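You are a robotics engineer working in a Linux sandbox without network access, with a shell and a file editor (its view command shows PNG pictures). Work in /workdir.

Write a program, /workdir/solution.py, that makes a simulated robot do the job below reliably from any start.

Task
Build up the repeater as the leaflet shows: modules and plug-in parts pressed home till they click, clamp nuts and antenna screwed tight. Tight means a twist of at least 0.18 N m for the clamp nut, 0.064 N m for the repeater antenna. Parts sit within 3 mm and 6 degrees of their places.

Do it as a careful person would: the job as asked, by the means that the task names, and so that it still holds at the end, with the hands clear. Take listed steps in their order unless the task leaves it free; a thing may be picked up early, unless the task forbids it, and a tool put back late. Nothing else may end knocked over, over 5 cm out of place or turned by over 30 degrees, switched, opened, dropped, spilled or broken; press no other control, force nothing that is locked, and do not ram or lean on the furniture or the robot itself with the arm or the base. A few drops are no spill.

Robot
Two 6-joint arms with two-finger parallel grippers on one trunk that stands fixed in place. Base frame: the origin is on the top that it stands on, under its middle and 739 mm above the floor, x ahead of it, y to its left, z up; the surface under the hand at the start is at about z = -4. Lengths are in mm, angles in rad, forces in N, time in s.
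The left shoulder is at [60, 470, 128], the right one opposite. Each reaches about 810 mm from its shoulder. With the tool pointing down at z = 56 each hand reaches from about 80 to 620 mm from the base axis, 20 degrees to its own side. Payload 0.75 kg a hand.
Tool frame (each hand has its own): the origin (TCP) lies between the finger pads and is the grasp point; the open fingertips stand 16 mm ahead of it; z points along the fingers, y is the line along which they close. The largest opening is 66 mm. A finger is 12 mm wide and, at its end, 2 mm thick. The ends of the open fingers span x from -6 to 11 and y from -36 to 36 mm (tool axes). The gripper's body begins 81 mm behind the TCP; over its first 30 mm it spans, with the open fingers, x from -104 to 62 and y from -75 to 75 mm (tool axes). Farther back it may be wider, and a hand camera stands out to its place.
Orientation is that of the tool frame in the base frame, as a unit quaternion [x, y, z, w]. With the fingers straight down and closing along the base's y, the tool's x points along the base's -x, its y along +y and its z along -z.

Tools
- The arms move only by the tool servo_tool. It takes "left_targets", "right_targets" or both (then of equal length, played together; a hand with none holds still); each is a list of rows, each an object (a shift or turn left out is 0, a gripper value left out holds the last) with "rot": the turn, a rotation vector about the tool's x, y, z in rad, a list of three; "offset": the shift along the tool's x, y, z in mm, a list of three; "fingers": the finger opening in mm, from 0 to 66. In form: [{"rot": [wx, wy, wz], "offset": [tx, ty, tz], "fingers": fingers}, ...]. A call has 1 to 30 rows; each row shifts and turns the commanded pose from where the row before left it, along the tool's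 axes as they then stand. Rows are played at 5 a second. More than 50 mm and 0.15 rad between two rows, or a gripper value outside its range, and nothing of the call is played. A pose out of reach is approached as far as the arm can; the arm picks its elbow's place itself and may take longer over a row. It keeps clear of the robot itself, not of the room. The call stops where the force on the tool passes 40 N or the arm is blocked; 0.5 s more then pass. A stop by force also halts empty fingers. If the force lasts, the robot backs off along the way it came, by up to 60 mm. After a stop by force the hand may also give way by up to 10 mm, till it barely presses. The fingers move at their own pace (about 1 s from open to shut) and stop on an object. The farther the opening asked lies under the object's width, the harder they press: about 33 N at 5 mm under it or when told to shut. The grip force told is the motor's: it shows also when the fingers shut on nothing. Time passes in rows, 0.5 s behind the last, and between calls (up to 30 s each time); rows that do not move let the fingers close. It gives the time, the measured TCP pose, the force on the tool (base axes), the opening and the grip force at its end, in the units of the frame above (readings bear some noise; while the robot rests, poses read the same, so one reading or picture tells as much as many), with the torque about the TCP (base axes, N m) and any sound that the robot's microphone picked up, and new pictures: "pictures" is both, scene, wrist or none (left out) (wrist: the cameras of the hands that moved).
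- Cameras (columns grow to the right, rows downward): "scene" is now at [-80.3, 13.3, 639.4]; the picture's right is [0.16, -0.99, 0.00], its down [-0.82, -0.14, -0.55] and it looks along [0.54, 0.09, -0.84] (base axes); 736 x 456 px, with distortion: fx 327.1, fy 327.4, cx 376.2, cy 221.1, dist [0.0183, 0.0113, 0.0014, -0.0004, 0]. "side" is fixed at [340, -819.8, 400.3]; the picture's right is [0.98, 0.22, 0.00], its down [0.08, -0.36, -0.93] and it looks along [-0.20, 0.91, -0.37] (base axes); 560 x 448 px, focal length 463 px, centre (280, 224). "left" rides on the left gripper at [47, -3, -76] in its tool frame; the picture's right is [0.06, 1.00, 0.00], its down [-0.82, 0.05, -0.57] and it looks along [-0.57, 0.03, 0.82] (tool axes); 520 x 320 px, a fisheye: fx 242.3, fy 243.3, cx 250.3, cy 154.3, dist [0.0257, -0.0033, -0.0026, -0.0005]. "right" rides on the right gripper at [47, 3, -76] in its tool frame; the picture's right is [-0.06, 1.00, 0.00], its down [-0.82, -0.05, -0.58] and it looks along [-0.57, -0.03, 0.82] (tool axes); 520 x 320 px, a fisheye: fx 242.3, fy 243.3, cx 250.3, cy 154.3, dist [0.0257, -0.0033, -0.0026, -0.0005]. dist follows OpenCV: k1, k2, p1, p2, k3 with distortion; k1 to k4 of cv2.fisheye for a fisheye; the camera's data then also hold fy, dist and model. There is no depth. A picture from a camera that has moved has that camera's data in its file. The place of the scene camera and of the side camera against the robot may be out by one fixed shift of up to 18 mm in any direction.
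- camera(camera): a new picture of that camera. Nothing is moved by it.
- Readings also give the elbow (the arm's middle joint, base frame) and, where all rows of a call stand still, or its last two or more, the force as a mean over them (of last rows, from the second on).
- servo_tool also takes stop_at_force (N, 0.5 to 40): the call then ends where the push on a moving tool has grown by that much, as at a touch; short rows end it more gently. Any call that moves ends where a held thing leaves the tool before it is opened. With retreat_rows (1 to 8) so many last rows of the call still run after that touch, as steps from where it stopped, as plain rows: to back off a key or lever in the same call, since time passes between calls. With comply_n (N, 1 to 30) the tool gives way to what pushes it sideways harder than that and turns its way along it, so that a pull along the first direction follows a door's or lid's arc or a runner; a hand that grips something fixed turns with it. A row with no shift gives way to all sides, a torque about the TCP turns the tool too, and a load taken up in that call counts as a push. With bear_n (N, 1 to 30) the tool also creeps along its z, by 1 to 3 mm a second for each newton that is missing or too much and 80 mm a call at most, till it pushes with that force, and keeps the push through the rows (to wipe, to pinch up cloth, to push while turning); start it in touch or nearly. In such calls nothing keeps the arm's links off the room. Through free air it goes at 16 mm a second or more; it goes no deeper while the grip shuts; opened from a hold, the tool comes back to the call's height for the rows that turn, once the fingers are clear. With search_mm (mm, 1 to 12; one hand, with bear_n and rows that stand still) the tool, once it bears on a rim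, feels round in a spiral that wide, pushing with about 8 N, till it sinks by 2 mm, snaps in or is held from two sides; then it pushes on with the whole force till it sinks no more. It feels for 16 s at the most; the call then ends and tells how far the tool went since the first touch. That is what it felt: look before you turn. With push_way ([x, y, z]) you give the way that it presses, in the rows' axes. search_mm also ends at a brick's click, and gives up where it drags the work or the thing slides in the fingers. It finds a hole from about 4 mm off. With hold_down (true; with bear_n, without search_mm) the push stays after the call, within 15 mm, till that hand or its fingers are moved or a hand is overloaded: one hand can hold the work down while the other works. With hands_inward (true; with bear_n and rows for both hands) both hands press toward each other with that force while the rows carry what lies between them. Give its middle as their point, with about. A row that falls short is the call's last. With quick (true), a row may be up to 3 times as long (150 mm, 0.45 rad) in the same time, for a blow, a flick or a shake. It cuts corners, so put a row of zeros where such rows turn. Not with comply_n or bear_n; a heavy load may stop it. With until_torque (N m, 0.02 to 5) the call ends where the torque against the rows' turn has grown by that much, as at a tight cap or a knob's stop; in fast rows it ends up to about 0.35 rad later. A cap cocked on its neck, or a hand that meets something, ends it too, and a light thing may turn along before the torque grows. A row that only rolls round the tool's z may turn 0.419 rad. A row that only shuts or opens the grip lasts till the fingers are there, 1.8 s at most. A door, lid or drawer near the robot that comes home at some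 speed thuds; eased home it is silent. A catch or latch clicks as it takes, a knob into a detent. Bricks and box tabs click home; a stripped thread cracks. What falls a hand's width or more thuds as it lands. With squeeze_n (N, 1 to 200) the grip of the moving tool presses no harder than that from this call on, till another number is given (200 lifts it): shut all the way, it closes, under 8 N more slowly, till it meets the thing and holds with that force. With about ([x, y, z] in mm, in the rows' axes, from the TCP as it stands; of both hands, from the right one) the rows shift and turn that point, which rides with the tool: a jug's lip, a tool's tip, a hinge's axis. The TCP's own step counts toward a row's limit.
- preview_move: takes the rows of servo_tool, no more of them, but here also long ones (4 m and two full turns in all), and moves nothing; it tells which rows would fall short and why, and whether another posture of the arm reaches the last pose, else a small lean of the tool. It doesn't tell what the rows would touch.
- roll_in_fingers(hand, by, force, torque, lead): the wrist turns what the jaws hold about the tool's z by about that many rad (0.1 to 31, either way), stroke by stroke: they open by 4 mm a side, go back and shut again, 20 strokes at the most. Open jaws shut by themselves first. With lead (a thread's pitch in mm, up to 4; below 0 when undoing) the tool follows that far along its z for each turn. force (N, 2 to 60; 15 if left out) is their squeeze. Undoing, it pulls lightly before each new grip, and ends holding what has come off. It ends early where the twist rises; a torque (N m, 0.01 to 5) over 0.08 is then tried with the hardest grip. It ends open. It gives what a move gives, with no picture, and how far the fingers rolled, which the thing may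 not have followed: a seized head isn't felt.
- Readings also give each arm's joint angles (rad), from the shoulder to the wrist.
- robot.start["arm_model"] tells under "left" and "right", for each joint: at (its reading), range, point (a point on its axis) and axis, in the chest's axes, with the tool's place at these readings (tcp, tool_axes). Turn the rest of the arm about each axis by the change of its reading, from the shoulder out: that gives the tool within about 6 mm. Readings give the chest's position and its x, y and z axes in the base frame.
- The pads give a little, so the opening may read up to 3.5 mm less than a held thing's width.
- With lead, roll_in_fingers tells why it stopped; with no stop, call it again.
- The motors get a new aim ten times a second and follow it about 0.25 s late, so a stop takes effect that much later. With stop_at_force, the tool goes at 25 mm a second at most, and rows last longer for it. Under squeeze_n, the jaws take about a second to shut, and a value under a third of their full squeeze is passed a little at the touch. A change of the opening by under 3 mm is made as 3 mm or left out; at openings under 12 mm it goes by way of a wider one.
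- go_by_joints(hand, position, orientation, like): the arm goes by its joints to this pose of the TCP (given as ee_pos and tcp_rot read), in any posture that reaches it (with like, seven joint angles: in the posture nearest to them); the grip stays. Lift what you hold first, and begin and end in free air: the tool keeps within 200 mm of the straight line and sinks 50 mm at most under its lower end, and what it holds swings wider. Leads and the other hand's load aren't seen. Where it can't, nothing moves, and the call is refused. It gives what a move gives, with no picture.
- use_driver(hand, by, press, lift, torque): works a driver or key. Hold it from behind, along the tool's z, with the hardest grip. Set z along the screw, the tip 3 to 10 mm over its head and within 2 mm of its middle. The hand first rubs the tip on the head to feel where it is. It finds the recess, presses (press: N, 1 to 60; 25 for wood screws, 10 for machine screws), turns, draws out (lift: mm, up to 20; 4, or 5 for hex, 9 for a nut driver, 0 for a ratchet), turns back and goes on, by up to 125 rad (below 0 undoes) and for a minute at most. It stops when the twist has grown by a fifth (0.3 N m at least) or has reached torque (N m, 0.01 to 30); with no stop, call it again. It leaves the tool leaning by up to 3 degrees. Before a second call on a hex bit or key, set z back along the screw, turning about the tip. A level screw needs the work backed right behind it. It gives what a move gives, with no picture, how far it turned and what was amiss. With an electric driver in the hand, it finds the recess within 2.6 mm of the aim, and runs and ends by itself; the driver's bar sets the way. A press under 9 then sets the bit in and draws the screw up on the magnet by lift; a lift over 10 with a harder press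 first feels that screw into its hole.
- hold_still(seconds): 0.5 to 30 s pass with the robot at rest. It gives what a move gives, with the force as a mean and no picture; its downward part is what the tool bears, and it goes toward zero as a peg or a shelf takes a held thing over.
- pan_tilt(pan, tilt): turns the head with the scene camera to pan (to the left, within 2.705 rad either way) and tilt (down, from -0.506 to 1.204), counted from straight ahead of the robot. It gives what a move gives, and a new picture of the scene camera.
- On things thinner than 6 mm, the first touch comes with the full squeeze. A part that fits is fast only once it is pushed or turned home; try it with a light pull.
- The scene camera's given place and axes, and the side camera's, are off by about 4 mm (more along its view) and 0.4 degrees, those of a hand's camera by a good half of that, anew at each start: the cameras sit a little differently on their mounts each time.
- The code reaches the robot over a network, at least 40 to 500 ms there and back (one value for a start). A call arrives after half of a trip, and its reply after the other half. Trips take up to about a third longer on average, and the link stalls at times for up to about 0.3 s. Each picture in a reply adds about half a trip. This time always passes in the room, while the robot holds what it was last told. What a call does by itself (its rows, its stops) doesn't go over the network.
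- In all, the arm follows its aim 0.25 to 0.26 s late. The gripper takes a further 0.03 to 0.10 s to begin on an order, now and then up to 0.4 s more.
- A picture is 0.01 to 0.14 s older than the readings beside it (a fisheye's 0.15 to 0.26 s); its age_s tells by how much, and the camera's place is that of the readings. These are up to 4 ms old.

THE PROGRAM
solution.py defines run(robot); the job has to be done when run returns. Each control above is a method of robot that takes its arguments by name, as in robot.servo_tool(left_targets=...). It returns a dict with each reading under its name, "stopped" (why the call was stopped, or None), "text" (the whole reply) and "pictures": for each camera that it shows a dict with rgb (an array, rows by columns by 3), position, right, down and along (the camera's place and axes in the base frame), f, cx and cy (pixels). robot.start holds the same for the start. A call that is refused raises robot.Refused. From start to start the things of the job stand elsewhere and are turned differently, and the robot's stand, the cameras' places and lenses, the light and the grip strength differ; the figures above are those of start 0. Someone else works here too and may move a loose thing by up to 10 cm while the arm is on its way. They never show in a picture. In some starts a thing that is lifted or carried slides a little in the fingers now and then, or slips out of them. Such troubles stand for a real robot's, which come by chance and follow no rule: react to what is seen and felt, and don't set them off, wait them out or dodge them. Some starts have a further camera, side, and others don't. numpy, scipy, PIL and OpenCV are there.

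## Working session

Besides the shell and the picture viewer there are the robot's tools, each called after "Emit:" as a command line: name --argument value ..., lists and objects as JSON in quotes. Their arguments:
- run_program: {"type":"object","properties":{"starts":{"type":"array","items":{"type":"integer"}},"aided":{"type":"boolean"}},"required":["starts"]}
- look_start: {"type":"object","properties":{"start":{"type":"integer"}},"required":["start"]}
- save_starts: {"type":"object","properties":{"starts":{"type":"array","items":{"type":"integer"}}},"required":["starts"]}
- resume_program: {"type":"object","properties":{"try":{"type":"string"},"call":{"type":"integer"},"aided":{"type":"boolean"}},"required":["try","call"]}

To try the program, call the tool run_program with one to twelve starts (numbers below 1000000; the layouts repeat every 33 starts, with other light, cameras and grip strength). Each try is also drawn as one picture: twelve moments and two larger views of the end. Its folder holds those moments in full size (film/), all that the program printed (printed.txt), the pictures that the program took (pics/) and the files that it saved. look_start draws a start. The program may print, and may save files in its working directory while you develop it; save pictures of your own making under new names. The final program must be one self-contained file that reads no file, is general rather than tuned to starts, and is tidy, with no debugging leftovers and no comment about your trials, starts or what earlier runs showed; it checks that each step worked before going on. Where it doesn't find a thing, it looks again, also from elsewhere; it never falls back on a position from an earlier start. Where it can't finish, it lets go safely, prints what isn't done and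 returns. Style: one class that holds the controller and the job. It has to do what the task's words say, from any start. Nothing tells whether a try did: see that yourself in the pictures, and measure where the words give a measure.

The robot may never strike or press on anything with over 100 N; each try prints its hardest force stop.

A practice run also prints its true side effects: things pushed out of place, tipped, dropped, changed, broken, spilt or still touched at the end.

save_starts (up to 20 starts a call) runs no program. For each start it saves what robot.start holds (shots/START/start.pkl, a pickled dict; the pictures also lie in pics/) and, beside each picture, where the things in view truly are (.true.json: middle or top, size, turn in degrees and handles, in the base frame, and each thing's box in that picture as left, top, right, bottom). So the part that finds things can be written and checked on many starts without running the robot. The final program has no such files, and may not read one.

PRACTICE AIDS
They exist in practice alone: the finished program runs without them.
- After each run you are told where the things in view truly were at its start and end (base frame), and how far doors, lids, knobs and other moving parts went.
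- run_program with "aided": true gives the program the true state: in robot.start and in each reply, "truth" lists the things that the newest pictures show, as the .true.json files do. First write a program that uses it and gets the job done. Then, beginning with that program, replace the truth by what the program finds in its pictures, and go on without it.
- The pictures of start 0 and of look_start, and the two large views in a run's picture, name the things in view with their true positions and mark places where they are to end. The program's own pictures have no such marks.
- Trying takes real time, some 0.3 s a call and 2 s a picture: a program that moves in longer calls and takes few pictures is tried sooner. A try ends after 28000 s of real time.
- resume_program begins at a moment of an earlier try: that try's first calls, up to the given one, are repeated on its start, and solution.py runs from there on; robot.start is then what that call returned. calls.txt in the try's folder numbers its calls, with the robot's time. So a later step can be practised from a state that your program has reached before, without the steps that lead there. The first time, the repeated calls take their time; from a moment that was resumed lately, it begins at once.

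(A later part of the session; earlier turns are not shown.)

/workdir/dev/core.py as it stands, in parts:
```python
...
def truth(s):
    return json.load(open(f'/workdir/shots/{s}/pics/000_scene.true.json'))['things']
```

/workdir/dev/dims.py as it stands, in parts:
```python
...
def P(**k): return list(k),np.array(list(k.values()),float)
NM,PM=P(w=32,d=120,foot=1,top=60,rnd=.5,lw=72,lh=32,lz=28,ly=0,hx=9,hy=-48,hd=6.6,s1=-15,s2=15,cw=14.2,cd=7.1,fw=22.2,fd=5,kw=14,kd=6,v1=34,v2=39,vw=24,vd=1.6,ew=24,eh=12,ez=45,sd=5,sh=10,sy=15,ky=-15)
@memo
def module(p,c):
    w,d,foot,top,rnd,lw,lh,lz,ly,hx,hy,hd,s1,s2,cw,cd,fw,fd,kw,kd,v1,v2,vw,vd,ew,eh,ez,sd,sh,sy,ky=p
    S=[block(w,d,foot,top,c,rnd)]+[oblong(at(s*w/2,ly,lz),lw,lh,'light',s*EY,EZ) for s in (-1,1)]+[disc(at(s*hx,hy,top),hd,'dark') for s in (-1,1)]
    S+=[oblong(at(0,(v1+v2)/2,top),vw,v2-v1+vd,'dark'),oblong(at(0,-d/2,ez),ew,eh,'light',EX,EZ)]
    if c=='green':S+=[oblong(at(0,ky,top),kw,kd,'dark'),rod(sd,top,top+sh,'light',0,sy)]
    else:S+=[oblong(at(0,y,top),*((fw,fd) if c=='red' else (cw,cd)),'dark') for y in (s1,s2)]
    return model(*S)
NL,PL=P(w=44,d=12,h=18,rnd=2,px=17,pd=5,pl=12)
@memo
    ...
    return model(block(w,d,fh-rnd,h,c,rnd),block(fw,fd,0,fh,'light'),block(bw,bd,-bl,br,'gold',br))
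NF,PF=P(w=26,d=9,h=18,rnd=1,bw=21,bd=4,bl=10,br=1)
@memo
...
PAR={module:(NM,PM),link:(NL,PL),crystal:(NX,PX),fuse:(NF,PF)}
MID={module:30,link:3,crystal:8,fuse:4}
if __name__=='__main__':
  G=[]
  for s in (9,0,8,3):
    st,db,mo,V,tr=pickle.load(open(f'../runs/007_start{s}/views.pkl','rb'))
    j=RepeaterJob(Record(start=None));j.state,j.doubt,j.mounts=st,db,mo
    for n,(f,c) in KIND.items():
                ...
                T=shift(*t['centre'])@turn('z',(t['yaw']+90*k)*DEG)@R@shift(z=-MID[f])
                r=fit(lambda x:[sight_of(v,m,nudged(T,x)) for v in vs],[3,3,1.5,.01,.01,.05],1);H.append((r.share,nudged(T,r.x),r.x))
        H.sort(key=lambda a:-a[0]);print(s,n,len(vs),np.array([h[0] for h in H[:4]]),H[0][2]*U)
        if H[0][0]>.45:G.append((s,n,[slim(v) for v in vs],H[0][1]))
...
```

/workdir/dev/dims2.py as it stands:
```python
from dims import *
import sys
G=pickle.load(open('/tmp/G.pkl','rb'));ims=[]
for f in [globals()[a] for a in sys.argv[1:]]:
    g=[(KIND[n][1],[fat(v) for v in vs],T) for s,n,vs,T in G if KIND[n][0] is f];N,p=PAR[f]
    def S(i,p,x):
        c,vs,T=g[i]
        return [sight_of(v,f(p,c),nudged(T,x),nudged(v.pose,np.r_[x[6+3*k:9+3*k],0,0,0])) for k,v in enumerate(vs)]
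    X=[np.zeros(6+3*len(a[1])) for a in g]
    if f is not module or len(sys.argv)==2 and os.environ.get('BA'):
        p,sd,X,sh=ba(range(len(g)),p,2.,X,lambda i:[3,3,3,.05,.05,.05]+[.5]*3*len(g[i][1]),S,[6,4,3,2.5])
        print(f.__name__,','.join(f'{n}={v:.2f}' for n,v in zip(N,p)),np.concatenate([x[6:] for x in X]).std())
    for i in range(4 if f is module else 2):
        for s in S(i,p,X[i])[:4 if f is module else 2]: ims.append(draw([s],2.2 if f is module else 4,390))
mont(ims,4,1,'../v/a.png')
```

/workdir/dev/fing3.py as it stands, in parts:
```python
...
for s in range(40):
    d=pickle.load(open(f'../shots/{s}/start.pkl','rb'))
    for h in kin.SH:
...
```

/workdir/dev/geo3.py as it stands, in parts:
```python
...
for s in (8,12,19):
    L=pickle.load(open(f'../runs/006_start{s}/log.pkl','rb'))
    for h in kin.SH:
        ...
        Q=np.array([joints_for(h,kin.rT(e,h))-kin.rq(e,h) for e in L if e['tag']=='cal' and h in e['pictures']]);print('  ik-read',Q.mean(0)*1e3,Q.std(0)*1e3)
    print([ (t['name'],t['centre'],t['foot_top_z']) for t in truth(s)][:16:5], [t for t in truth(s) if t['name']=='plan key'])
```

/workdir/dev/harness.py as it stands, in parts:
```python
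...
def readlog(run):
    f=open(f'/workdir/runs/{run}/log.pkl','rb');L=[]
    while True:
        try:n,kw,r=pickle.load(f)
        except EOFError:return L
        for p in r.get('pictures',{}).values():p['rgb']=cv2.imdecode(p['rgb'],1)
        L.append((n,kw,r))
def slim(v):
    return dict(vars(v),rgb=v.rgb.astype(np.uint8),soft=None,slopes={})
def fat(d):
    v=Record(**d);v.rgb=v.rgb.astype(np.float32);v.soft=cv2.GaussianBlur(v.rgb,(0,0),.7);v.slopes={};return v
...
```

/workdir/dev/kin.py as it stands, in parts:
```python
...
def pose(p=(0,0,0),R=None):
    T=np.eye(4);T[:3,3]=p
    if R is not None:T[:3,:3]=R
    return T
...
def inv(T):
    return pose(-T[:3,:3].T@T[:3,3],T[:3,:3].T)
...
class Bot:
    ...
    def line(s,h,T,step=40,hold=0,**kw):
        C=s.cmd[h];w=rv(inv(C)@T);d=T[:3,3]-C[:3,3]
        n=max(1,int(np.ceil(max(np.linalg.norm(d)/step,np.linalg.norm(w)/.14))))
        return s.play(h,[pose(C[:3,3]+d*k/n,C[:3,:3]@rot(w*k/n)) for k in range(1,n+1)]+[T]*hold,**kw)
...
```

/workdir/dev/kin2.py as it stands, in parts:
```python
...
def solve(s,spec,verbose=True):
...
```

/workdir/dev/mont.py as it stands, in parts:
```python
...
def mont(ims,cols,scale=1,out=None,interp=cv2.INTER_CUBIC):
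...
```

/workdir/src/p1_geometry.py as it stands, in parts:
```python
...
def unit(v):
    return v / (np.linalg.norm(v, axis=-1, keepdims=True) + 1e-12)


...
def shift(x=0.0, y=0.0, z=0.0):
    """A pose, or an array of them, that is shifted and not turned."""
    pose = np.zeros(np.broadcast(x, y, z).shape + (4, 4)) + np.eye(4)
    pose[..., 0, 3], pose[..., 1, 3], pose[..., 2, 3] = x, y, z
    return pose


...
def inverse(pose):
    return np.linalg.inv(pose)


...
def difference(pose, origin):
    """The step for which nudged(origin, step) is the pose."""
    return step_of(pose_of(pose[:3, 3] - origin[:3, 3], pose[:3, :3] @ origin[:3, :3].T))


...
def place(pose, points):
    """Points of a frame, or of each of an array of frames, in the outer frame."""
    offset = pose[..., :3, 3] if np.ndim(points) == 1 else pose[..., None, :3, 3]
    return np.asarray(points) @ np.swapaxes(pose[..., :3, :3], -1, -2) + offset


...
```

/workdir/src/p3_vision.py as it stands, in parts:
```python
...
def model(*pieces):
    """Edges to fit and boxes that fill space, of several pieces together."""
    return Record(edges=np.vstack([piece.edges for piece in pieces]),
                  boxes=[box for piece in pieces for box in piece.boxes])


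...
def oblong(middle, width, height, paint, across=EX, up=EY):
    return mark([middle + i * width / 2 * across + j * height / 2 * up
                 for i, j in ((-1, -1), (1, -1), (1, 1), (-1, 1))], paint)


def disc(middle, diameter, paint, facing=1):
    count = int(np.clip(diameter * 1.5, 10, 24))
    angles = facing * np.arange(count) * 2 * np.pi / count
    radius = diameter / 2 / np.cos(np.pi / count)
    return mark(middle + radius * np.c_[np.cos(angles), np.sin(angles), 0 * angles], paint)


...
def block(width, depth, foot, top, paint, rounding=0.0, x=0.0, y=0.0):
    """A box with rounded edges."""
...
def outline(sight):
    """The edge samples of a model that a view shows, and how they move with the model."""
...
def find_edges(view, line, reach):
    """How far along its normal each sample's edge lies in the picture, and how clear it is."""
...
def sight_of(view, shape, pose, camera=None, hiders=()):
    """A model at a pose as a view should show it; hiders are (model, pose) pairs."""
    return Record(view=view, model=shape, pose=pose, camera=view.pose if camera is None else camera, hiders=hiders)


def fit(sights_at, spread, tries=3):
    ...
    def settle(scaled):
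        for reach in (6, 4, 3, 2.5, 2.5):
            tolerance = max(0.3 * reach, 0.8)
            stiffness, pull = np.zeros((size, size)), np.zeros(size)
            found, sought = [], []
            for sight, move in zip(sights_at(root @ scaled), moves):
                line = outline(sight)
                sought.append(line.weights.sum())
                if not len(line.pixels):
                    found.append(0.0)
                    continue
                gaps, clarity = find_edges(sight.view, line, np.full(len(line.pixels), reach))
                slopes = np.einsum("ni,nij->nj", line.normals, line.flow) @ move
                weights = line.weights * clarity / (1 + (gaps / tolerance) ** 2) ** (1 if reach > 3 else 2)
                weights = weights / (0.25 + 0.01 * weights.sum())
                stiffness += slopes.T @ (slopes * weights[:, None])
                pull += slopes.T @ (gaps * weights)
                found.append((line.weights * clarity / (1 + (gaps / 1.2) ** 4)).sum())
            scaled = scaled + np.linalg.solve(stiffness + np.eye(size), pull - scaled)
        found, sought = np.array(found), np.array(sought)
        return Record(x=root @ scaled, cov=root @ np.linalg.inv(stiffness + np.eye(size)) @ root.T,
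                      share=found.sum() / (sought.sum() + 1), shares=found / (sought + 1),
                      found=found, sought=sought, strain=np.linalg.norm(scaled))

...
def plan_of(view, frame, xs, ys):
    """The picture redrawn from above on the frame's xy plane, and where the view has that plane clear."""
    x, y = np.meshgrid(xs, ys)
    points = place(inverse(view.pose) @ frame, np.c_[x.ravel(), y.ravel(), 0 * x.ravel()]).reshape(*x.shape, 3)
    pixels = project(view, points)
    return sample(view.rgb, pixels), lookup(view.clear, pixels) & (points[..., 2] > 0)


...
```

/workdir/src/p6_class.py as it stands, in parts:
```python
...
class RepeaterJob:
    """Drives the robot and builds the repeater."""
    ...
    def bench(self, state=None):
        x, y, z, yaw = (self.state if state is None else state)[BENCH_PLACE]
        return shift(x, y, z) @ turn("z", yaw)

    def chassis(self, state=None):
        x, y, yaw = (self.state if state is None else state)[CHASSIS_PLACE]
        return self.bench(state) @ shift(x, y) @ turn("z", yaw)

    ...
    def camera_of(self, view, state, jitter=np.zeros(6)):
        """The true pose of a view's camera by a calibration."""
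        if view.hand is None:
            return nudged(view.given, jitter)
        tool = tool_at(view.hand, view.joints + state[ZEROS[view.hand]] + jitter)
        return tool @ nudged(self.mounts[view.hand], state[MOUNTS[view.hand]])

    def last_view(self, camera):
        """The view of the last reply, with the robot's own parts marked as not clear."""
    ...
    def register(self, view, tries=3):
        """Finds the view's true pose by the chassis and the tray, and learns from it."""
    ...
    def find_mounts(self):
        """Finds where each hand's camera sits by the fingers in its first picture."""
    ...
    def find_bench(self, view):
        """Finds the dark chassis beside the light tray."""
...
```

View /workdir/v/b.png

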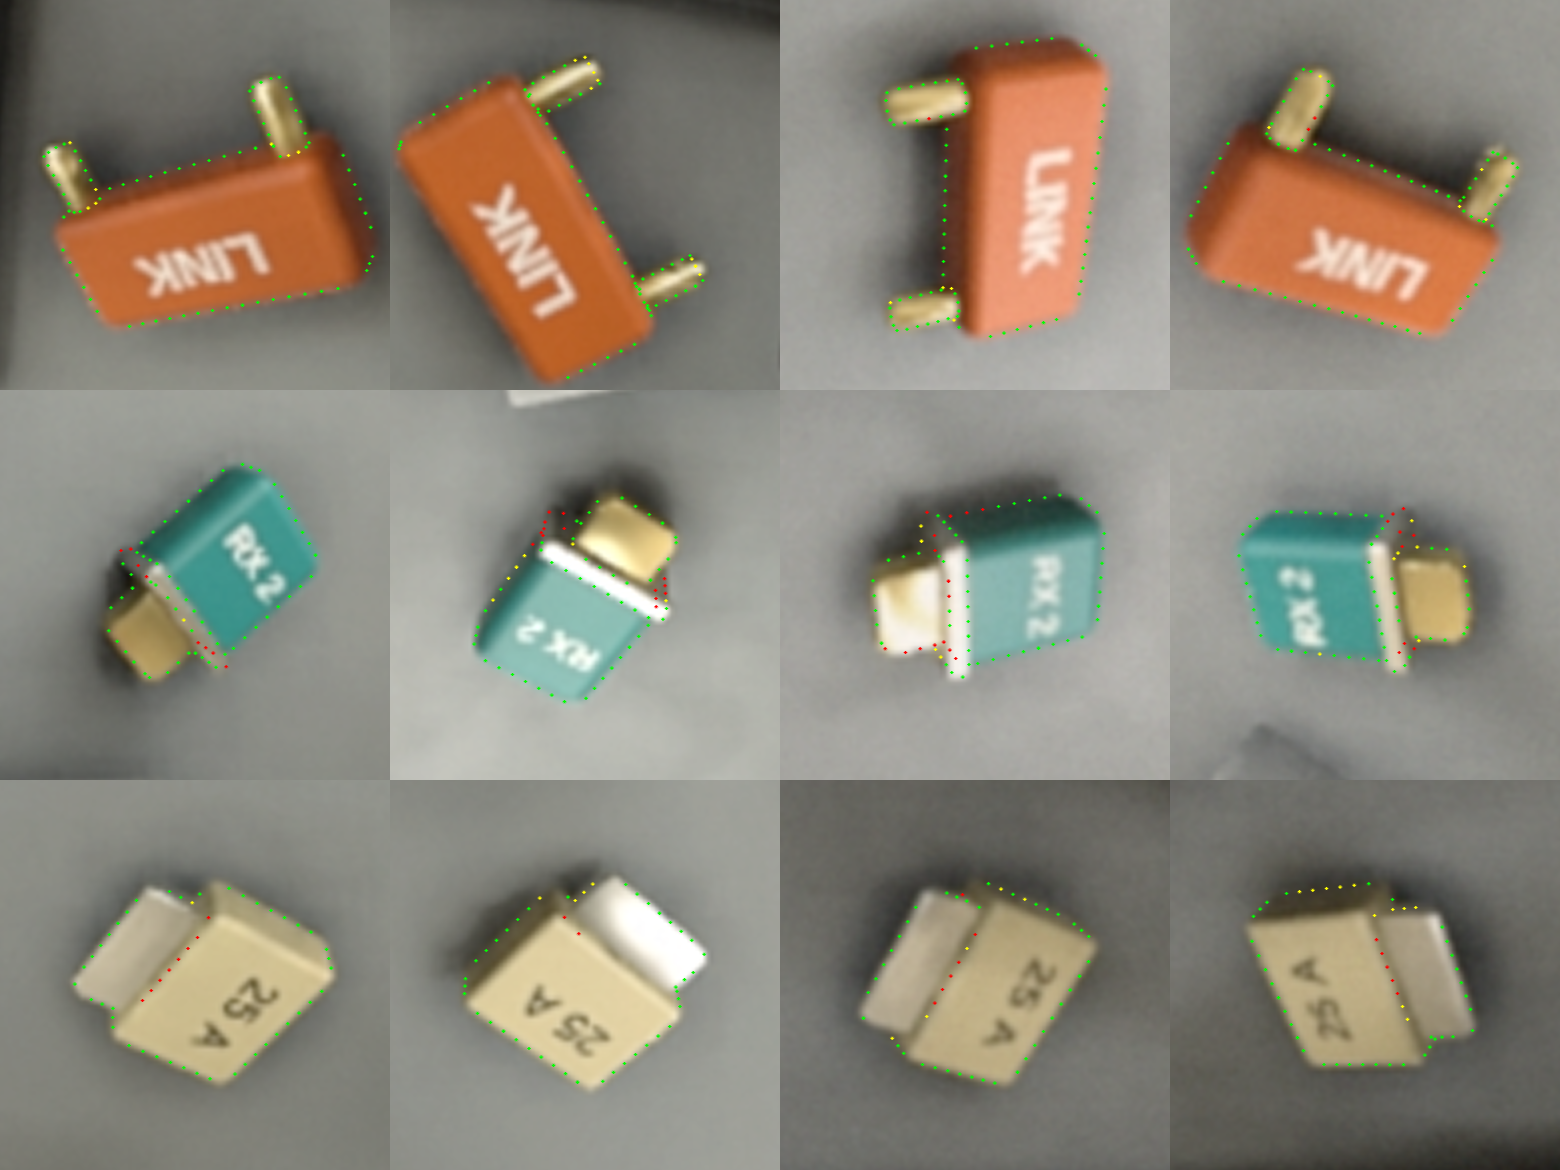

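View /workdir/v/a.png

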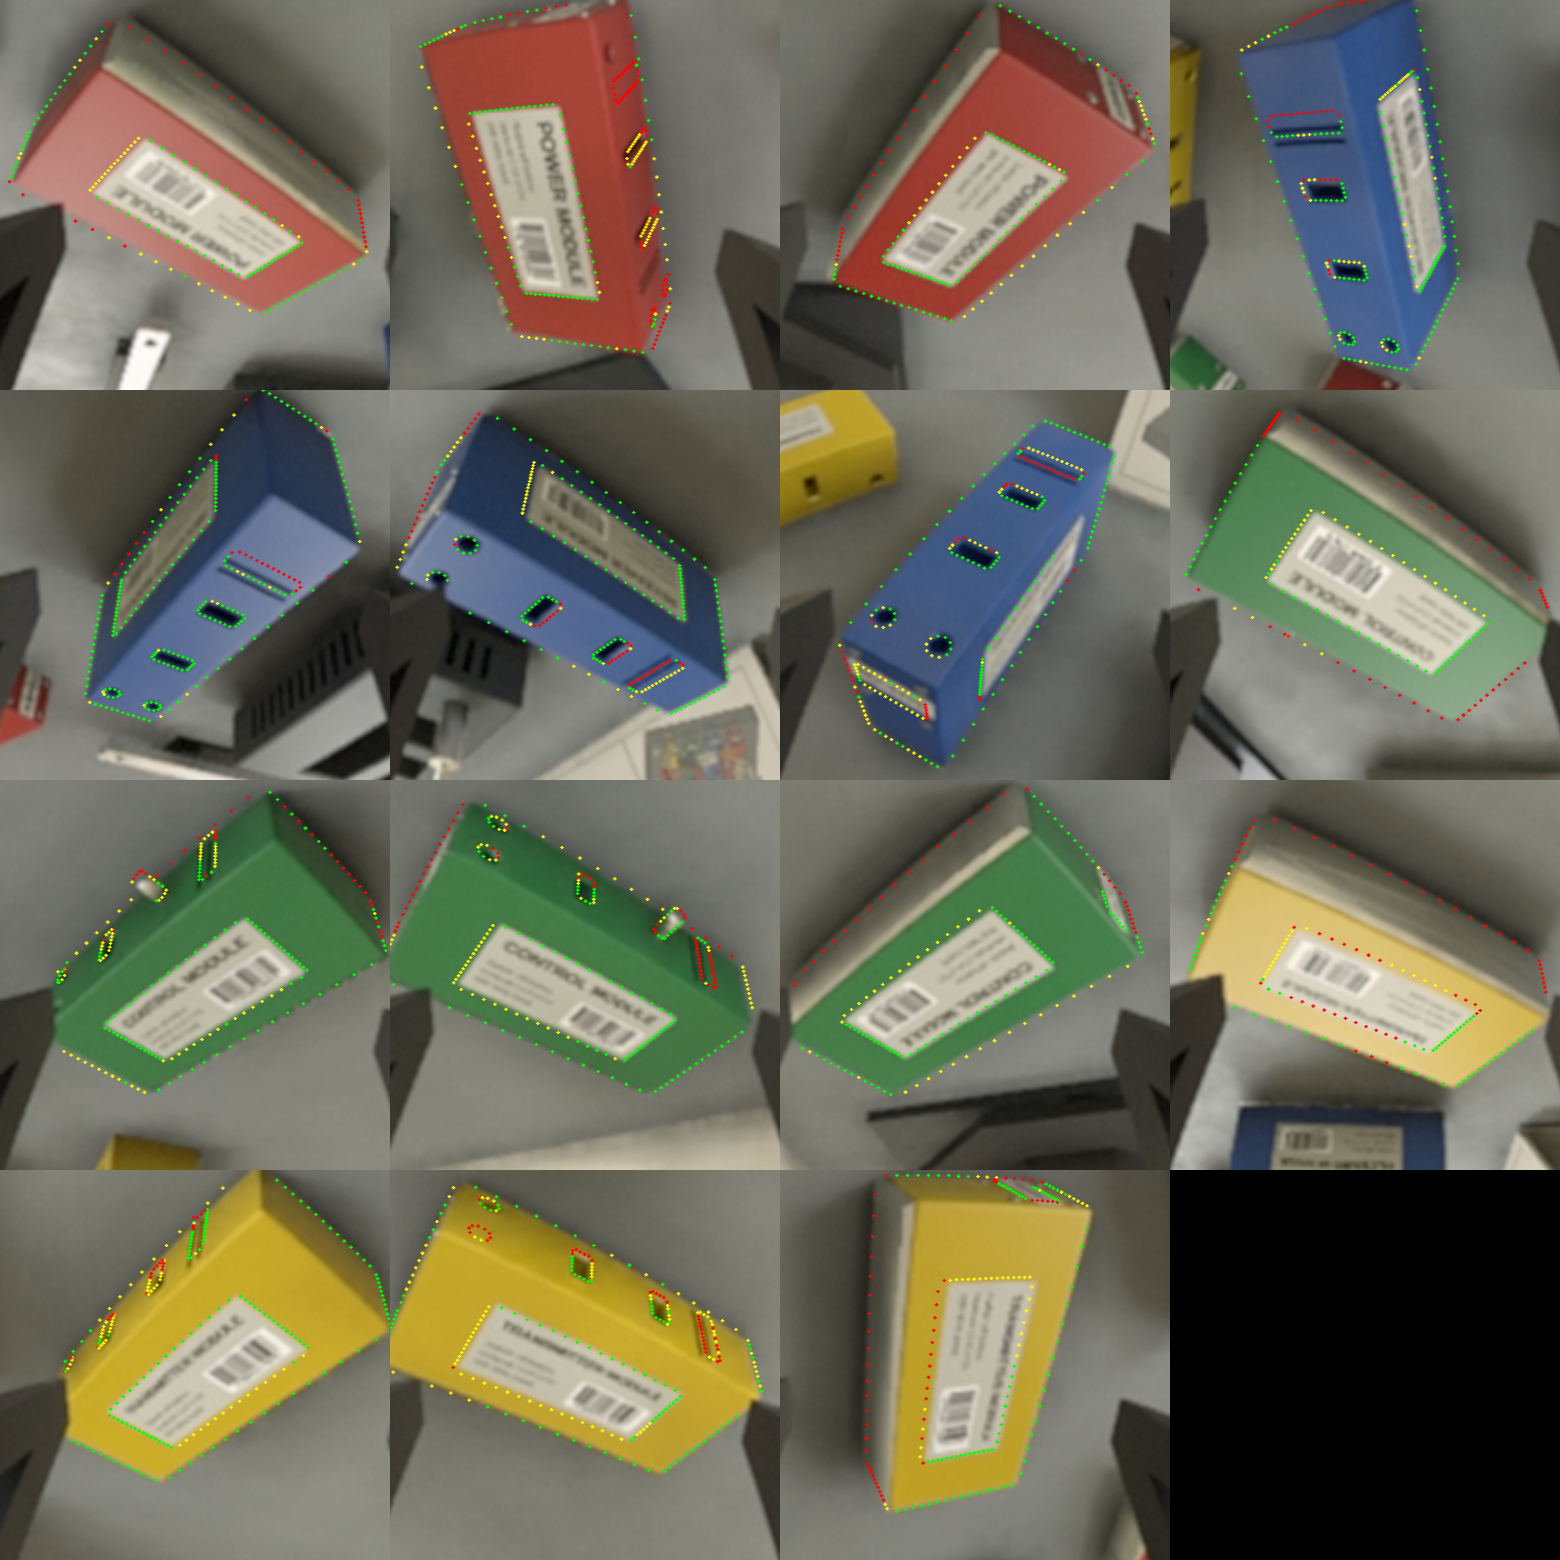

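```bash
cd /workdir/dev && python - <<'EOF'
s=open('dims.py').read()
s=s.replace("foot=1,top=60,rnd=.5,lw=72,lh=32,lz=28","foot=2,top=60,rnd=.5,lw=70,lh=30,lz=30").replace("s1=-15,s2=15","s1=-14,s2=16").replace("v1=34,v2=39,vw=24","v1=31,v2=35,vw=24").replace("sy=15,ky=-15","sy=16,ky=-14").replace("ew=24,eh=12,ez=45","ew=27,eh=13,ez=46")
s=s.replace("S=[block(w,d,foot,top,c,rnd)]+","B=block(w,d,foot,top,c,rnd);e=B.edges[B.edges[:,8]>-.5];k=e[:,11]<-.5;e[k,9:12]=-e[k,6:9];B.edges=e\n    S=[B]+")
s=s.replace("S+=[oblong(at(0,(v1+v2)/2,top),vw,v2-v1+vd,'dark'),","S+=[oblong(at(0,(v1+v2)/2,top),vw,v2-v1+vd,'dark'),")
open('dims.py','w').write(s)
s=open('dims2.py').read()
s=s.replace("    for i in range(4 if","""    if f is module:
        tex=[]
        for i in range(len(g)):
            ss=S(i,p,X[i]);s=max(ss,key=lambda s:dot(unit(s.camera[:3,3]-s.pose[:3,3]),s.pose[:3,2]));v=Record(**vars(s.view));v.pose=s.camera
            im=plan_of(v,s.pose@shift(z=p[3]),np.arange(-19.4,19.4,.2),np.arange(64,-64,-.2))[0][...,::-1];im=(255*(im/255)**.7).astype(np.uint8).copy()
            for y in range(-60,61,10):cv2.line(im,(0,320-5*y),(12,320-5*y),(255,255,255))
            tex.append(im)
        mont(tex,8,1,'../v/b.png')
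    for i in range(4 if""")
open('dims2.py','w').write(s)
EOF
python dims.py | grep module; time BA=1 python dims2.py module
```

```text
9 power module 3 [0.8  0.79 0.56 0.54] [-2.76 -3.38 -0.91  0.47 -0.11 -0.46]
9 receiver module 4 [0.73 0.61 0.06 0.05] [-3.97 -4.59 -1.79  0.1  -0.1  -0.36]
9 control module 4 [0.77 0.68 0.55 0.55] [ 2.78 -1.73 -0.54  0.31 -0.58 -0.87]
9 transmitter module 4 [0.78 0.72 0.52 0.52] [-2.76 -4.88 -1.03  0.25 -0.23  0.01]
0 power module 4 [0.85 0.8  0.58 0.56] [-3.36  1.86 -0.43 -0.82  0.33 -0.18]
0 receiver module 4 [0.82 0.75 0.57 0.57] [-3.42  1.05  0.17 -0.97 -0.08 -0.44]
0 control module 4 [0.78 0.77 0.56 0.53] [-1.28 -2.29 -0.6  -1.14 -0.29 -0.02]
0 transmitter module 4 [0.87 0.83 0.62 0.62] [-3.44  1.81 -0.37  0.06  0.55  0.14]
8 power module 4 [0.68 0.65 0.11 0.1 ] [-6.89  5.05  1.19  0.4  -0.66  1.31]
8 receiver module 4 [0.78 0.71 0.57 0.56] [-4.59  0.09  0.03  0.53 -0.74  1.13]
8 control module 3 [0.7  0.65 0.53 0.53] [-5.32 -0.63  1.66 -0.08 -0.67  1.13]
8 transmitter module 4 [0.79 0.75 0.54 0.54] [-5.31  5.18  1.42  0.6  -0.45  1.19]
3 power module 4 [0.8  0.77 0.6  0.59] [-6.9   4.18  0.03  0.17 -0.04  0.16]
3 receiver module 4 [0.77 0.74 0.57 0.56] [-5.4   1.27  0.96 -0.54  0.33  0.97]
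3 control module 4 [0.74 0.65 0.54 0.53] [-7.64 -2.32  0.86 -0.65  0.3   1.02]
3 transmitter module 4 [0.79 0.77 0.58 0.58] [-5.17  3.92  0.36 -0.39 -0.2   0.24]
6 [0.54 0.81 0.93] 0.65
4 [0.64 0.9  0.96] 0.37
3 [0.64 0.9  0.96] 0.27
2.5 [0.77 0.88 0.96] 0.26
g w=31.99,d=118.99,foot=2.56,top=59.78,rnd=0.90,lw=70.22,lh=30.33,lz=30.05,ly=-0.21,hx=9.02,hy=-48.05,hd=5.15,s1=-16.02,s2=13.90,cw=12.56,cd=6.12,fw=21.46,fd=4.58,kw=12.19,kd=5.96,v1=30.43,v2=34.97,vw=25.23,vd=1.87,ew=27.00,eh=13.00,ez=46.00,sd=4.25,sh=9.68,sy=14.29,ky=-16.24 0.21745842234696997
real	0m7.837s
user	0m7.664s
sys	0m0.188s
```

View /workdir/v/b.png

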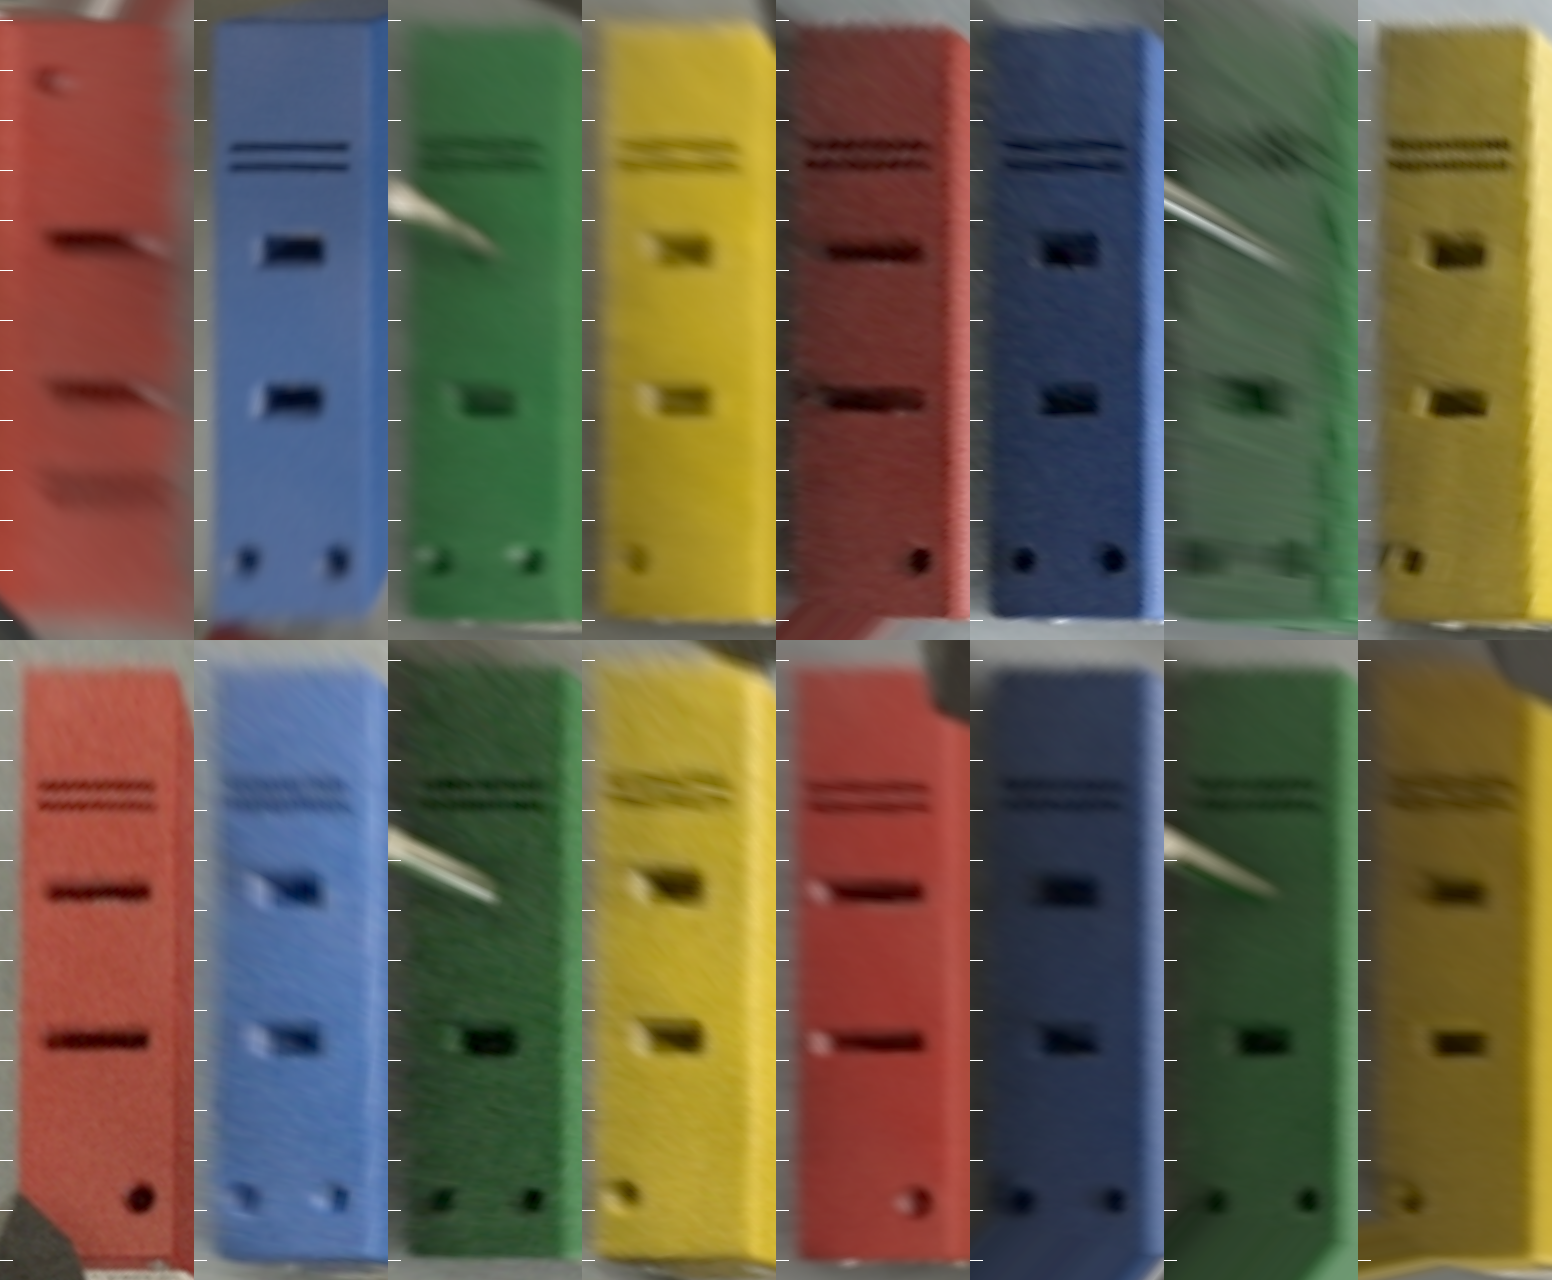

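```bash
cd /workdir
cd dev && rm -f /tmp/db.pkl && cat > geo4.py <<'EOF'
from harness import *
from ba import memo
import kin
def P(**k): return list(k),np.array(list(k.values()),float)
N,p=P(D=150,H=41,pit=52,bw=34,bl=122,by=0,gz=15,gw=8.5,gl=60.5,px=116,py=46,ph=74,pd=14,ax=118,ay=-50,ah=52.5,ad=18.3,lz=35.5,lw=32.5,lh=12,
      TW=240,TD=210,TH=20,tx=300,ty=10,cx=60,r1=-80,r2=-26.5,r3=26.5,ld=6.6,cw=14.2,cd=7.1,fw=22.2,fd=5)
@memo
def models(p):
    D,H,pit,bw,bl,by,gz,gw,gl,px,py,ph,pd,ax,ay,ah,ad,lz,lw,lh,TW,TD,TH,tx,ty,cx,r1,r2,r3,ld,cw,cd,fw,fd=p
    S=[Record(edges=np.zeros((0,15)),boxes=CHASSIS.boxes),disc(at(ax,ay,ah),ad,'light')]+[disc(at(s*px,py,ph),pd,'light') for s in (-1,1)]
    T=[oblong(at(tx,ty,TH),TW,TD,'light')]
    for k,c in enumerate(BAYS):
        x=(k-1.5)*pit;S+=[oblong(at(x,by,H),bw,bl,'dark'),oblong(at(x,0,gz),gw,gl,'light'),oblong(at(x,-D/2,lz),lw,lh,c,EX,EZ)]
        x=tx+(k-1.5)*cx;T.append(oblong(at(x,ty+r2,TH),cw,cd,'dark'))
        if k<3:T+=[disc(at(x+s*17,ty+r1,TH),ld,'dark') for s in (-1,1)]
        if k<2:T.append(oblong(at(x,ty+r3,TH),fw,fd,'dark'))
    return model(*S),model(*T)
def load():
    G=[]
    for s in (9,0,8,3):
        st,db,mo,V,tr=pickle.load(open(f'../runs/007_start{s}/views.pkl','rb'))
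        j=RepeaterJob(Record(start=readlog(f'007_start{s}')[0][2]));j.find_mounts();x0,c0=j.state.copy(),j.doubt.copy();x0[24:]=st[24:];j.state=st
        G.append(Record(s=s,j=j,x0=x0,c0=c0,V=[v for t,v in V[1:]]))
    for s in (8,12,19):
        L=pickle.load(open(f'../runs/006_start{s}/log.pkl','rb'));j=RepeaterJob(Record(start=pickle.load(open(f'../shots/{s}/start.pkl','rb'))));j.find_mounts();x0,c0=j.state.copy(),j.doubt.copy()
        j.reading=[e for e in L if e['tag']=='scene'][0];j.find_bench(j.last_view('scene'));V=[]
        for e in L:
            if e['tag']=='cal':
                j.reading=e;v=j.last_view(list(e['pictures'])[0]);j.register(v);V.append(slim(v))
        x0[24:]=j.state[24:];G.append(Record(s=s,j=j,x0=x0,c0=c0,V=V));j.reading=None;j.robot=None
    return G
if __name__=='__main__':
    G=load();n=len(p);ps=np.full(n,3.);ps[[N.index(k) for k in ('TH','tx','ty')]]=1e-3;p0=p.copy()
    for reach in (4,3,2.5,2.5):
        H=np.diag(1/ps**2);g=-(p-p0)/ps**2;loc=[];rms=[];JJ=[]
        for G_ in G:
            j=G_.j;m=31;K=np.linalg.inv(G_.c0);Hh=np.zeros((n+m,n+m));gg=np.zeros(n+m);Hh[n:,n:]=K;gg[n:]=-K@(j.state-G_.x0)
            for d in G_.V:
                v=fat(d);jit=d.setdefault('jit',np.zeros(6))
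                def S(z):
                    C,T=models(z[:n].copy());st=z[n:n+m];c=j.camera_of(v,st,z[n+m:])
                    return [sight_of(v,C,j.chassis(st),c),sight_of(v,T,j.bench(st),c,[(CHASSIS,j.chassis(st))])]
                z=np.r_[p,j.state,jit];S0=S(z);L0=[outline(s) for s in S0];A=np.zeros((len(z),)*2);b=np.zeros(len(z));A[-6:,-6:]=np.eye(6)/.0008**2;b[-6:]=-jit/.0008**2
                SS=[S(z+1e-6*a) for a in np.eye(len(z))]
                for k,l in enumerate(L0):
                    if len(l.pixels)<10:continue
                    Dp=[outline(s[k]).pixels if (i<20)==(k==0) else l.pixels for i,s in enumerate(SS[:n])]
                    if any(len(q)!=len(l.pixels) for q in Dp):continue
                    rel=lambda s:inverse(s.camera)@s.pose
                    J=np.c_[np.stack([dot(q-l.pixels,l.normals)*1e6 for q in Dp],1),np.einsum('ni,nij->nj',l.normals,l.flow)@np.stack([difference(rel(s[k]),rel(S0[k]))*1e6 for s in SS[n:]],1)]
                    gap,c=find_edges(v,l,np.full(len(l.pixels),float(reach)));w=l.weights*c/(1+(gap/max(.8,.3*reach))**2)**2
                    rms.append(np.sqrt((w*gap**2).sum()/(w.sum()+1e-9)));w=w/(.25+.01*w.sum());A+=J.T@(J*w[:,None]);b+=J.T@(gap*w)
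                Ki=np.linalg.inv(A[-6:,-6:]);B=A[:-6,-6:];Hh+=A[:-6,:-6]-B@Ki@B.T;gg+=b[:-6]-B@Ki@b[-6:];d['loc']=(Ki,B,b[-6:])
            K=np.linalg.inv(Hh[n:,n:]);B=Hh[:n,n:];H=H+Hh[:n,:n]-B@K@B.T;g=g+gg[:n]-B@K@gg[n:];loc.append((K,B,gg[n:]))
        dp=np.linalg.solve(H,g);p=p+dp
        for G_,(K,B,gl) in zip(G,loc):
            dx=K@(gl-B.T@dp);G_.j.state=G_.j.state+dx;G_.K=K
            for d in G_.V: Ki,B,b=d['loc'];d['jit']=d['jit']+Ki@(b-B.T@np.r_[dp,dx]);JJ.append(d['jit'])
        print(reach,np.median(rms),np.std(JJ,0)*1e3)
    print(','.join(f'{a}={v:.2f}' for a,v in zip(N,p)))
    for G_ in G:
        k=[t for t in truth(G_.s) if t['name']=='plan key'][0]
        print(G_.s,'key',place(G_.j.bench(),at(390,10+p[N.index('r1')],31))-k['centre'],G_.j.state[27]/DEG-k['yaw'],np.sqrt(np.diag(G_.K))[24:27],G_.j.state[28:],G_.j.state[[0,1,2,6,7,8]]*1e3,(G_.j.state-G_.x0)[[12,13,14,18,19,20]])
    pickle.dump({G_.s:G_.j.state for G_ in G[:4]},open('states.pkl','wb'))
EOF
time python geo4.py
```

```text
4 0.5366968413327529 [0.28 0.26 0.26 0.23 0.24 0.15]
3 0.36427054725268837 [0.36 0.38 0.36 0.33 0.34 0.21]
2.5 0.29752303695971427 [0.39 0.4  0.38 0.35 0.37 0.21]
2.5 0.2875847546099672 [0.41 0.41 0.4  0.37 0.37 0.22]
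D=151.15,H=41.47,pit=51.97,bw=33.66,bl=122.15,by=-0.89,gz=15.02,gw=8.47,gl=60.50,px=115.87,py=45.90,ph=74.31,pd=14.08,ax=117.65,ay=-50.21,ah=52.56,ad=18.22,lz=34.55,lw=32.40,lh=9.15,TW=239.93,TD=209.80,TH=20.00,tx=300.00,ty=10.00,cx=60.07,r1=-80.20,r2=-27.09,r3=25.98,ld=6.68,cw=14.12,cd=7.02,fw=22.16,fd=5.00
9 key [-7.47 -2.95 -3.84] -0.2172156212023566 [0.41 0.26 0.33] [10.52  5.05 -0.  ] [ 12.71   1.62  -0.02 -15.71  -1.38   6.16] [ 0.1  -0.06  0.38 -0.17 -0.18  0.01]
0 key [ 0.44  1.93 -2.96] 0.15076815141355837 [0.35 0.21 0.28] [-0.15  0.27 -0.  ] [-10.41   5.51  -6.29   4.26  -1.83  -3.62] [-0.2  -0.17  0.2   0.12  0.09  0.2 ]
8 key [ 5.29  5.31 -1.9 ] 0.5141921323940295 [0.39 0.21 0.34] [0.22 0.29 0.  ] [18.49 -6.59  0.62  0.36 -1.22 -0.78] [ 0.26 -0.27  0.52  0.53 -0.2  -0.07]
3 key [ 0.96  2.64 -1.94] 0.6840648900268604 [0.37 0.26 0.32] [-0.08  0.63 -0.  ] [-4.92  0.19  1.16 16.95  1.56 -4.68] [ 0.02 -0.04  0.1   0.01 -0.08 -0.25]
8 key [ 6.42  5.36 -2.04] 0.599524987467575 [0.41 0.24 0.37] [-0.14 -0.03  0.  ] [21.26 -5.8  -0.95 -0.57 -0.47 -2.75] [ 0.43 -0.09  0.42  0.4  -0.09 -0.15]
12 key [ 2.22  0.9  -3.17] -0.17222127045479851 [0.39 0.22 0.33] [-0.26  0.13  0.  ] [-11.98   3.23   1.     0.3    3.76  -6.4 ] [0.2  0.29 0.27 0.03 0.1  0.06]
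19 key [-0.94  1.09 -4.33] -0.065607134733213 [0.39 0.23 0.36] [-0.45  0.52 -0.  ] [ 0.2   4.91  5.1  10.33  1.84  6.48] [-0.02 -0.08  0.13  0.33  0.15  0.17]
real	1m11.925s
user	1m11.653s
sys	0m0.252s
```

```bash
cd /workdir/dev && python - <<'EOF'
s=open('dims.py').read()
s=s.replace("w=32,d=120,foot=2,top=60,rnd=.5","w=32,d=119.3,foot=2.5,top=59.9,rnd=.9").replace("s1=-14,s2=16","s1=-16,s2=14").replace("sy=16,ky=-14","sy=14,ky=-16").replace("hd=6.6","hd=5.3").replace("cw=14.2,cd=7.1,fw=22.2,fd=5,kw=14,kd=6","cw=12.7,cd=6.1,fw=21.4,fd=4.5,kw=12.5,kd=6")
s=s.replace("w=44,d=12,h=18,rnd=2,px=17,pd=5,pl=12","w=43.4,d=11.6,h=19.7,rnd=2.3,px=17,pd=4.5,pl=9.5").replace("w=26,d=9,h=18,rnd=1,bw=21,bd=4,bl=10,br=1","w=25.7,d=8.9,h=19.8,rnd=1,bw=20.3,bd=3.7,bl=8,br=1.5").replace("link:3,crystal:8,fuse:4","link:5,crystal:8,fuse:6")
s=s.replace("j.state,j.doubt,j.mounts=st,db,mo","st=pickle.load(open('states.pkl','rb'))[s];j.state,j.doubt,j.mounts=st,db,mo").replace("[3,3,1.5,.01,.01,.05]","[4,4,2,.01,.01,.05]").replace("H[0][2]*U)","H[0][2]*U,t['centre'])")
open('dims.py','w').write(s)
EOF
python dims.py
```

```text
9 power module 3 [0.85 0.81 0.57 0.54] [-2.93 -2.55 -1.09  0.4   0.05 -0.33] [251.0, 333.0, 9.0]
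9 receiver module 4 [0.85 0.59 0.07 0.06] [-3.52 -3.83 -1.85  0.12 -0.13 -0.42] [437.0, 247.0, 23.0]
9 control module 4 [0.81 0.71 0.58 0.58] [ 2.27 -1.12 -0.89  0.27 -0.29 -0.74] [272.0, 496.0, 9.0]
9 transmitter module 4 [0.86 0.78 0.55 0.55] [-2.97 -4.12 -1.28  0.2   0.    0.08] [474.0, 384.0, 9.0]
9 orange link plug 3 [0.85 0.57 0.19 0.1 ] [-6.89 -0.85 -0.9  -0.07 -0.28 -0.06] [109.0, -328.0, -1.0]
9 teal channel crystal 3 [0.61 0.22 0.17 0.15] [-8.6  -2.72 -0.3   0.37 -0.72 -1.15] [255.0, -409.0, -2.0]
9 blade fuse 3 [0.73 0.52 0.48 0.44] [-8.09 -4.93 -1.46 -0.3  -0.27 -0.47] [573.0, -390.0, -3.0]
0 power module 4 [0.88 0.77 0.58 0.57] [-2.8   2.61 -1.05 -0.51  0.1  -0.08] [397.0, 431.0, 12.0]
0 receiver module 4 [0.84 0.74 0.58 0.58] [-2.82  0.84 -0.46 -0.67 -0.04 -0.33] [53.0, 224.0, 12.0]
0 control module 4 [0.83 0.82 0.57 0.55] [-1.58 -1.15 -1.46 -0.33 -0.13  0.02] [349.0, 658.0, 12.0]
0 transmitter module 4 [0.91 0.84 0.64 0.62] [-3.12  2.04 -1.17 -0.17 -0.03  0.22] [250.0, 441.0, 12.0]
0 orange link plug 3 [0.84 0.61 0.2  0.18] [-0.11 -0.15 -1.19  0.1  -0.12  0.61] [68.0, -215.0, 2.0]
0 teal channel crystal 3 [0.6  0.25 0.24 0.24] [ 1.33  0.29  0.23 -0.04  0.1   0.43] [156.0, -282.0, 1.0]
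0 blade fuse 3 [0.78 0.43 0.41 0.38] [-2.36  4.22  0.36 -0.4   0.07  0.5 ] [404.0, 89.0, 0.0]
8 power module 4 [0.88 0.59 0.09 0.08] [-7.09  6.45  1.41  0.25 -0.55  1.23] [405.0, 482.0, 25.0]
8 receiver module 4 [0.83 0.75 0.57 0.57] [-3.96  0.29 -0.1   0.29 -0.28  1.31] [76.0, 301.0, 11.0]
8 control module 3 [0.78 0.69 0.56 0.56] [-6.27  0.27  1.68 -0.08 -0.36  1.21] [277.0, 615.0, 11.0]
8 transmitter module 4 [0.84 0.79 0.55 0.54] [-5.48  6.54  1.24  0.28 -0.38  1.16] [389.0, 355.0, 11.0]
8 orange link plug 3 [0.55 0.13 0.09 0.08] [ 3.3  10.35  0.93 -0.1   0.36  1.36] [572.0, -132.0, 1.0]
8 teal channel crystal 3 [0.64 0.36 0.23 0.23] [-0.7   1.91  1.66  0.05  0.14 -0.01] [98.0, 50.0, 0.0]
8 blade fuse 3 [0.6  0.39 0.39 0.34] [ 0.85  2.89  1.5  -0.19  0.19 -0.01] [176.0, 24.0, -1.0]
3 power module 4 [0.84 0.74 0.59 0.59] [-7.24  4.52 -0.14  0.07  0.01  0.21] [450.0, 425.0, 7.0]
3 receiver module 4 [0.82 0.74 0.59 0.58] [-5.5   1.53  0.94 -0.38  0.39  1.  ] [242.0, 276.0, 7.0]
3 control module 4 [0.76 0.66 0.55 0.54] [-7.9  -2.2   0.74 -0.68  0.37  1.07] [264.0, 432.0, 7.0]
3 transmitter module 4 [0.85 0.8  0.58 0.58] [-5.53  4.4   0.14 -0.27 -0.09  0.26] [425.0, 286.0, 7.0]
3 orange link plug 3 [0.75 0.75 0.02 0.02] [ 0.65  3.33  0.52 -0.13  0.01  0.58] [321.0, -224.0, 14.0]
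3 teal channel crystal 3 [0. 0. 0. 0.] [0. 0. 0. 0. 0. 0.] [251.0, -247.0, -3.0]
3 blade fuse 3 [0.74 0.53 0.42 0.38] [ 1.81  2.47 -0.09  0.06 -0.06  0.8 ] [252.0, -317.0, -4.0]
```

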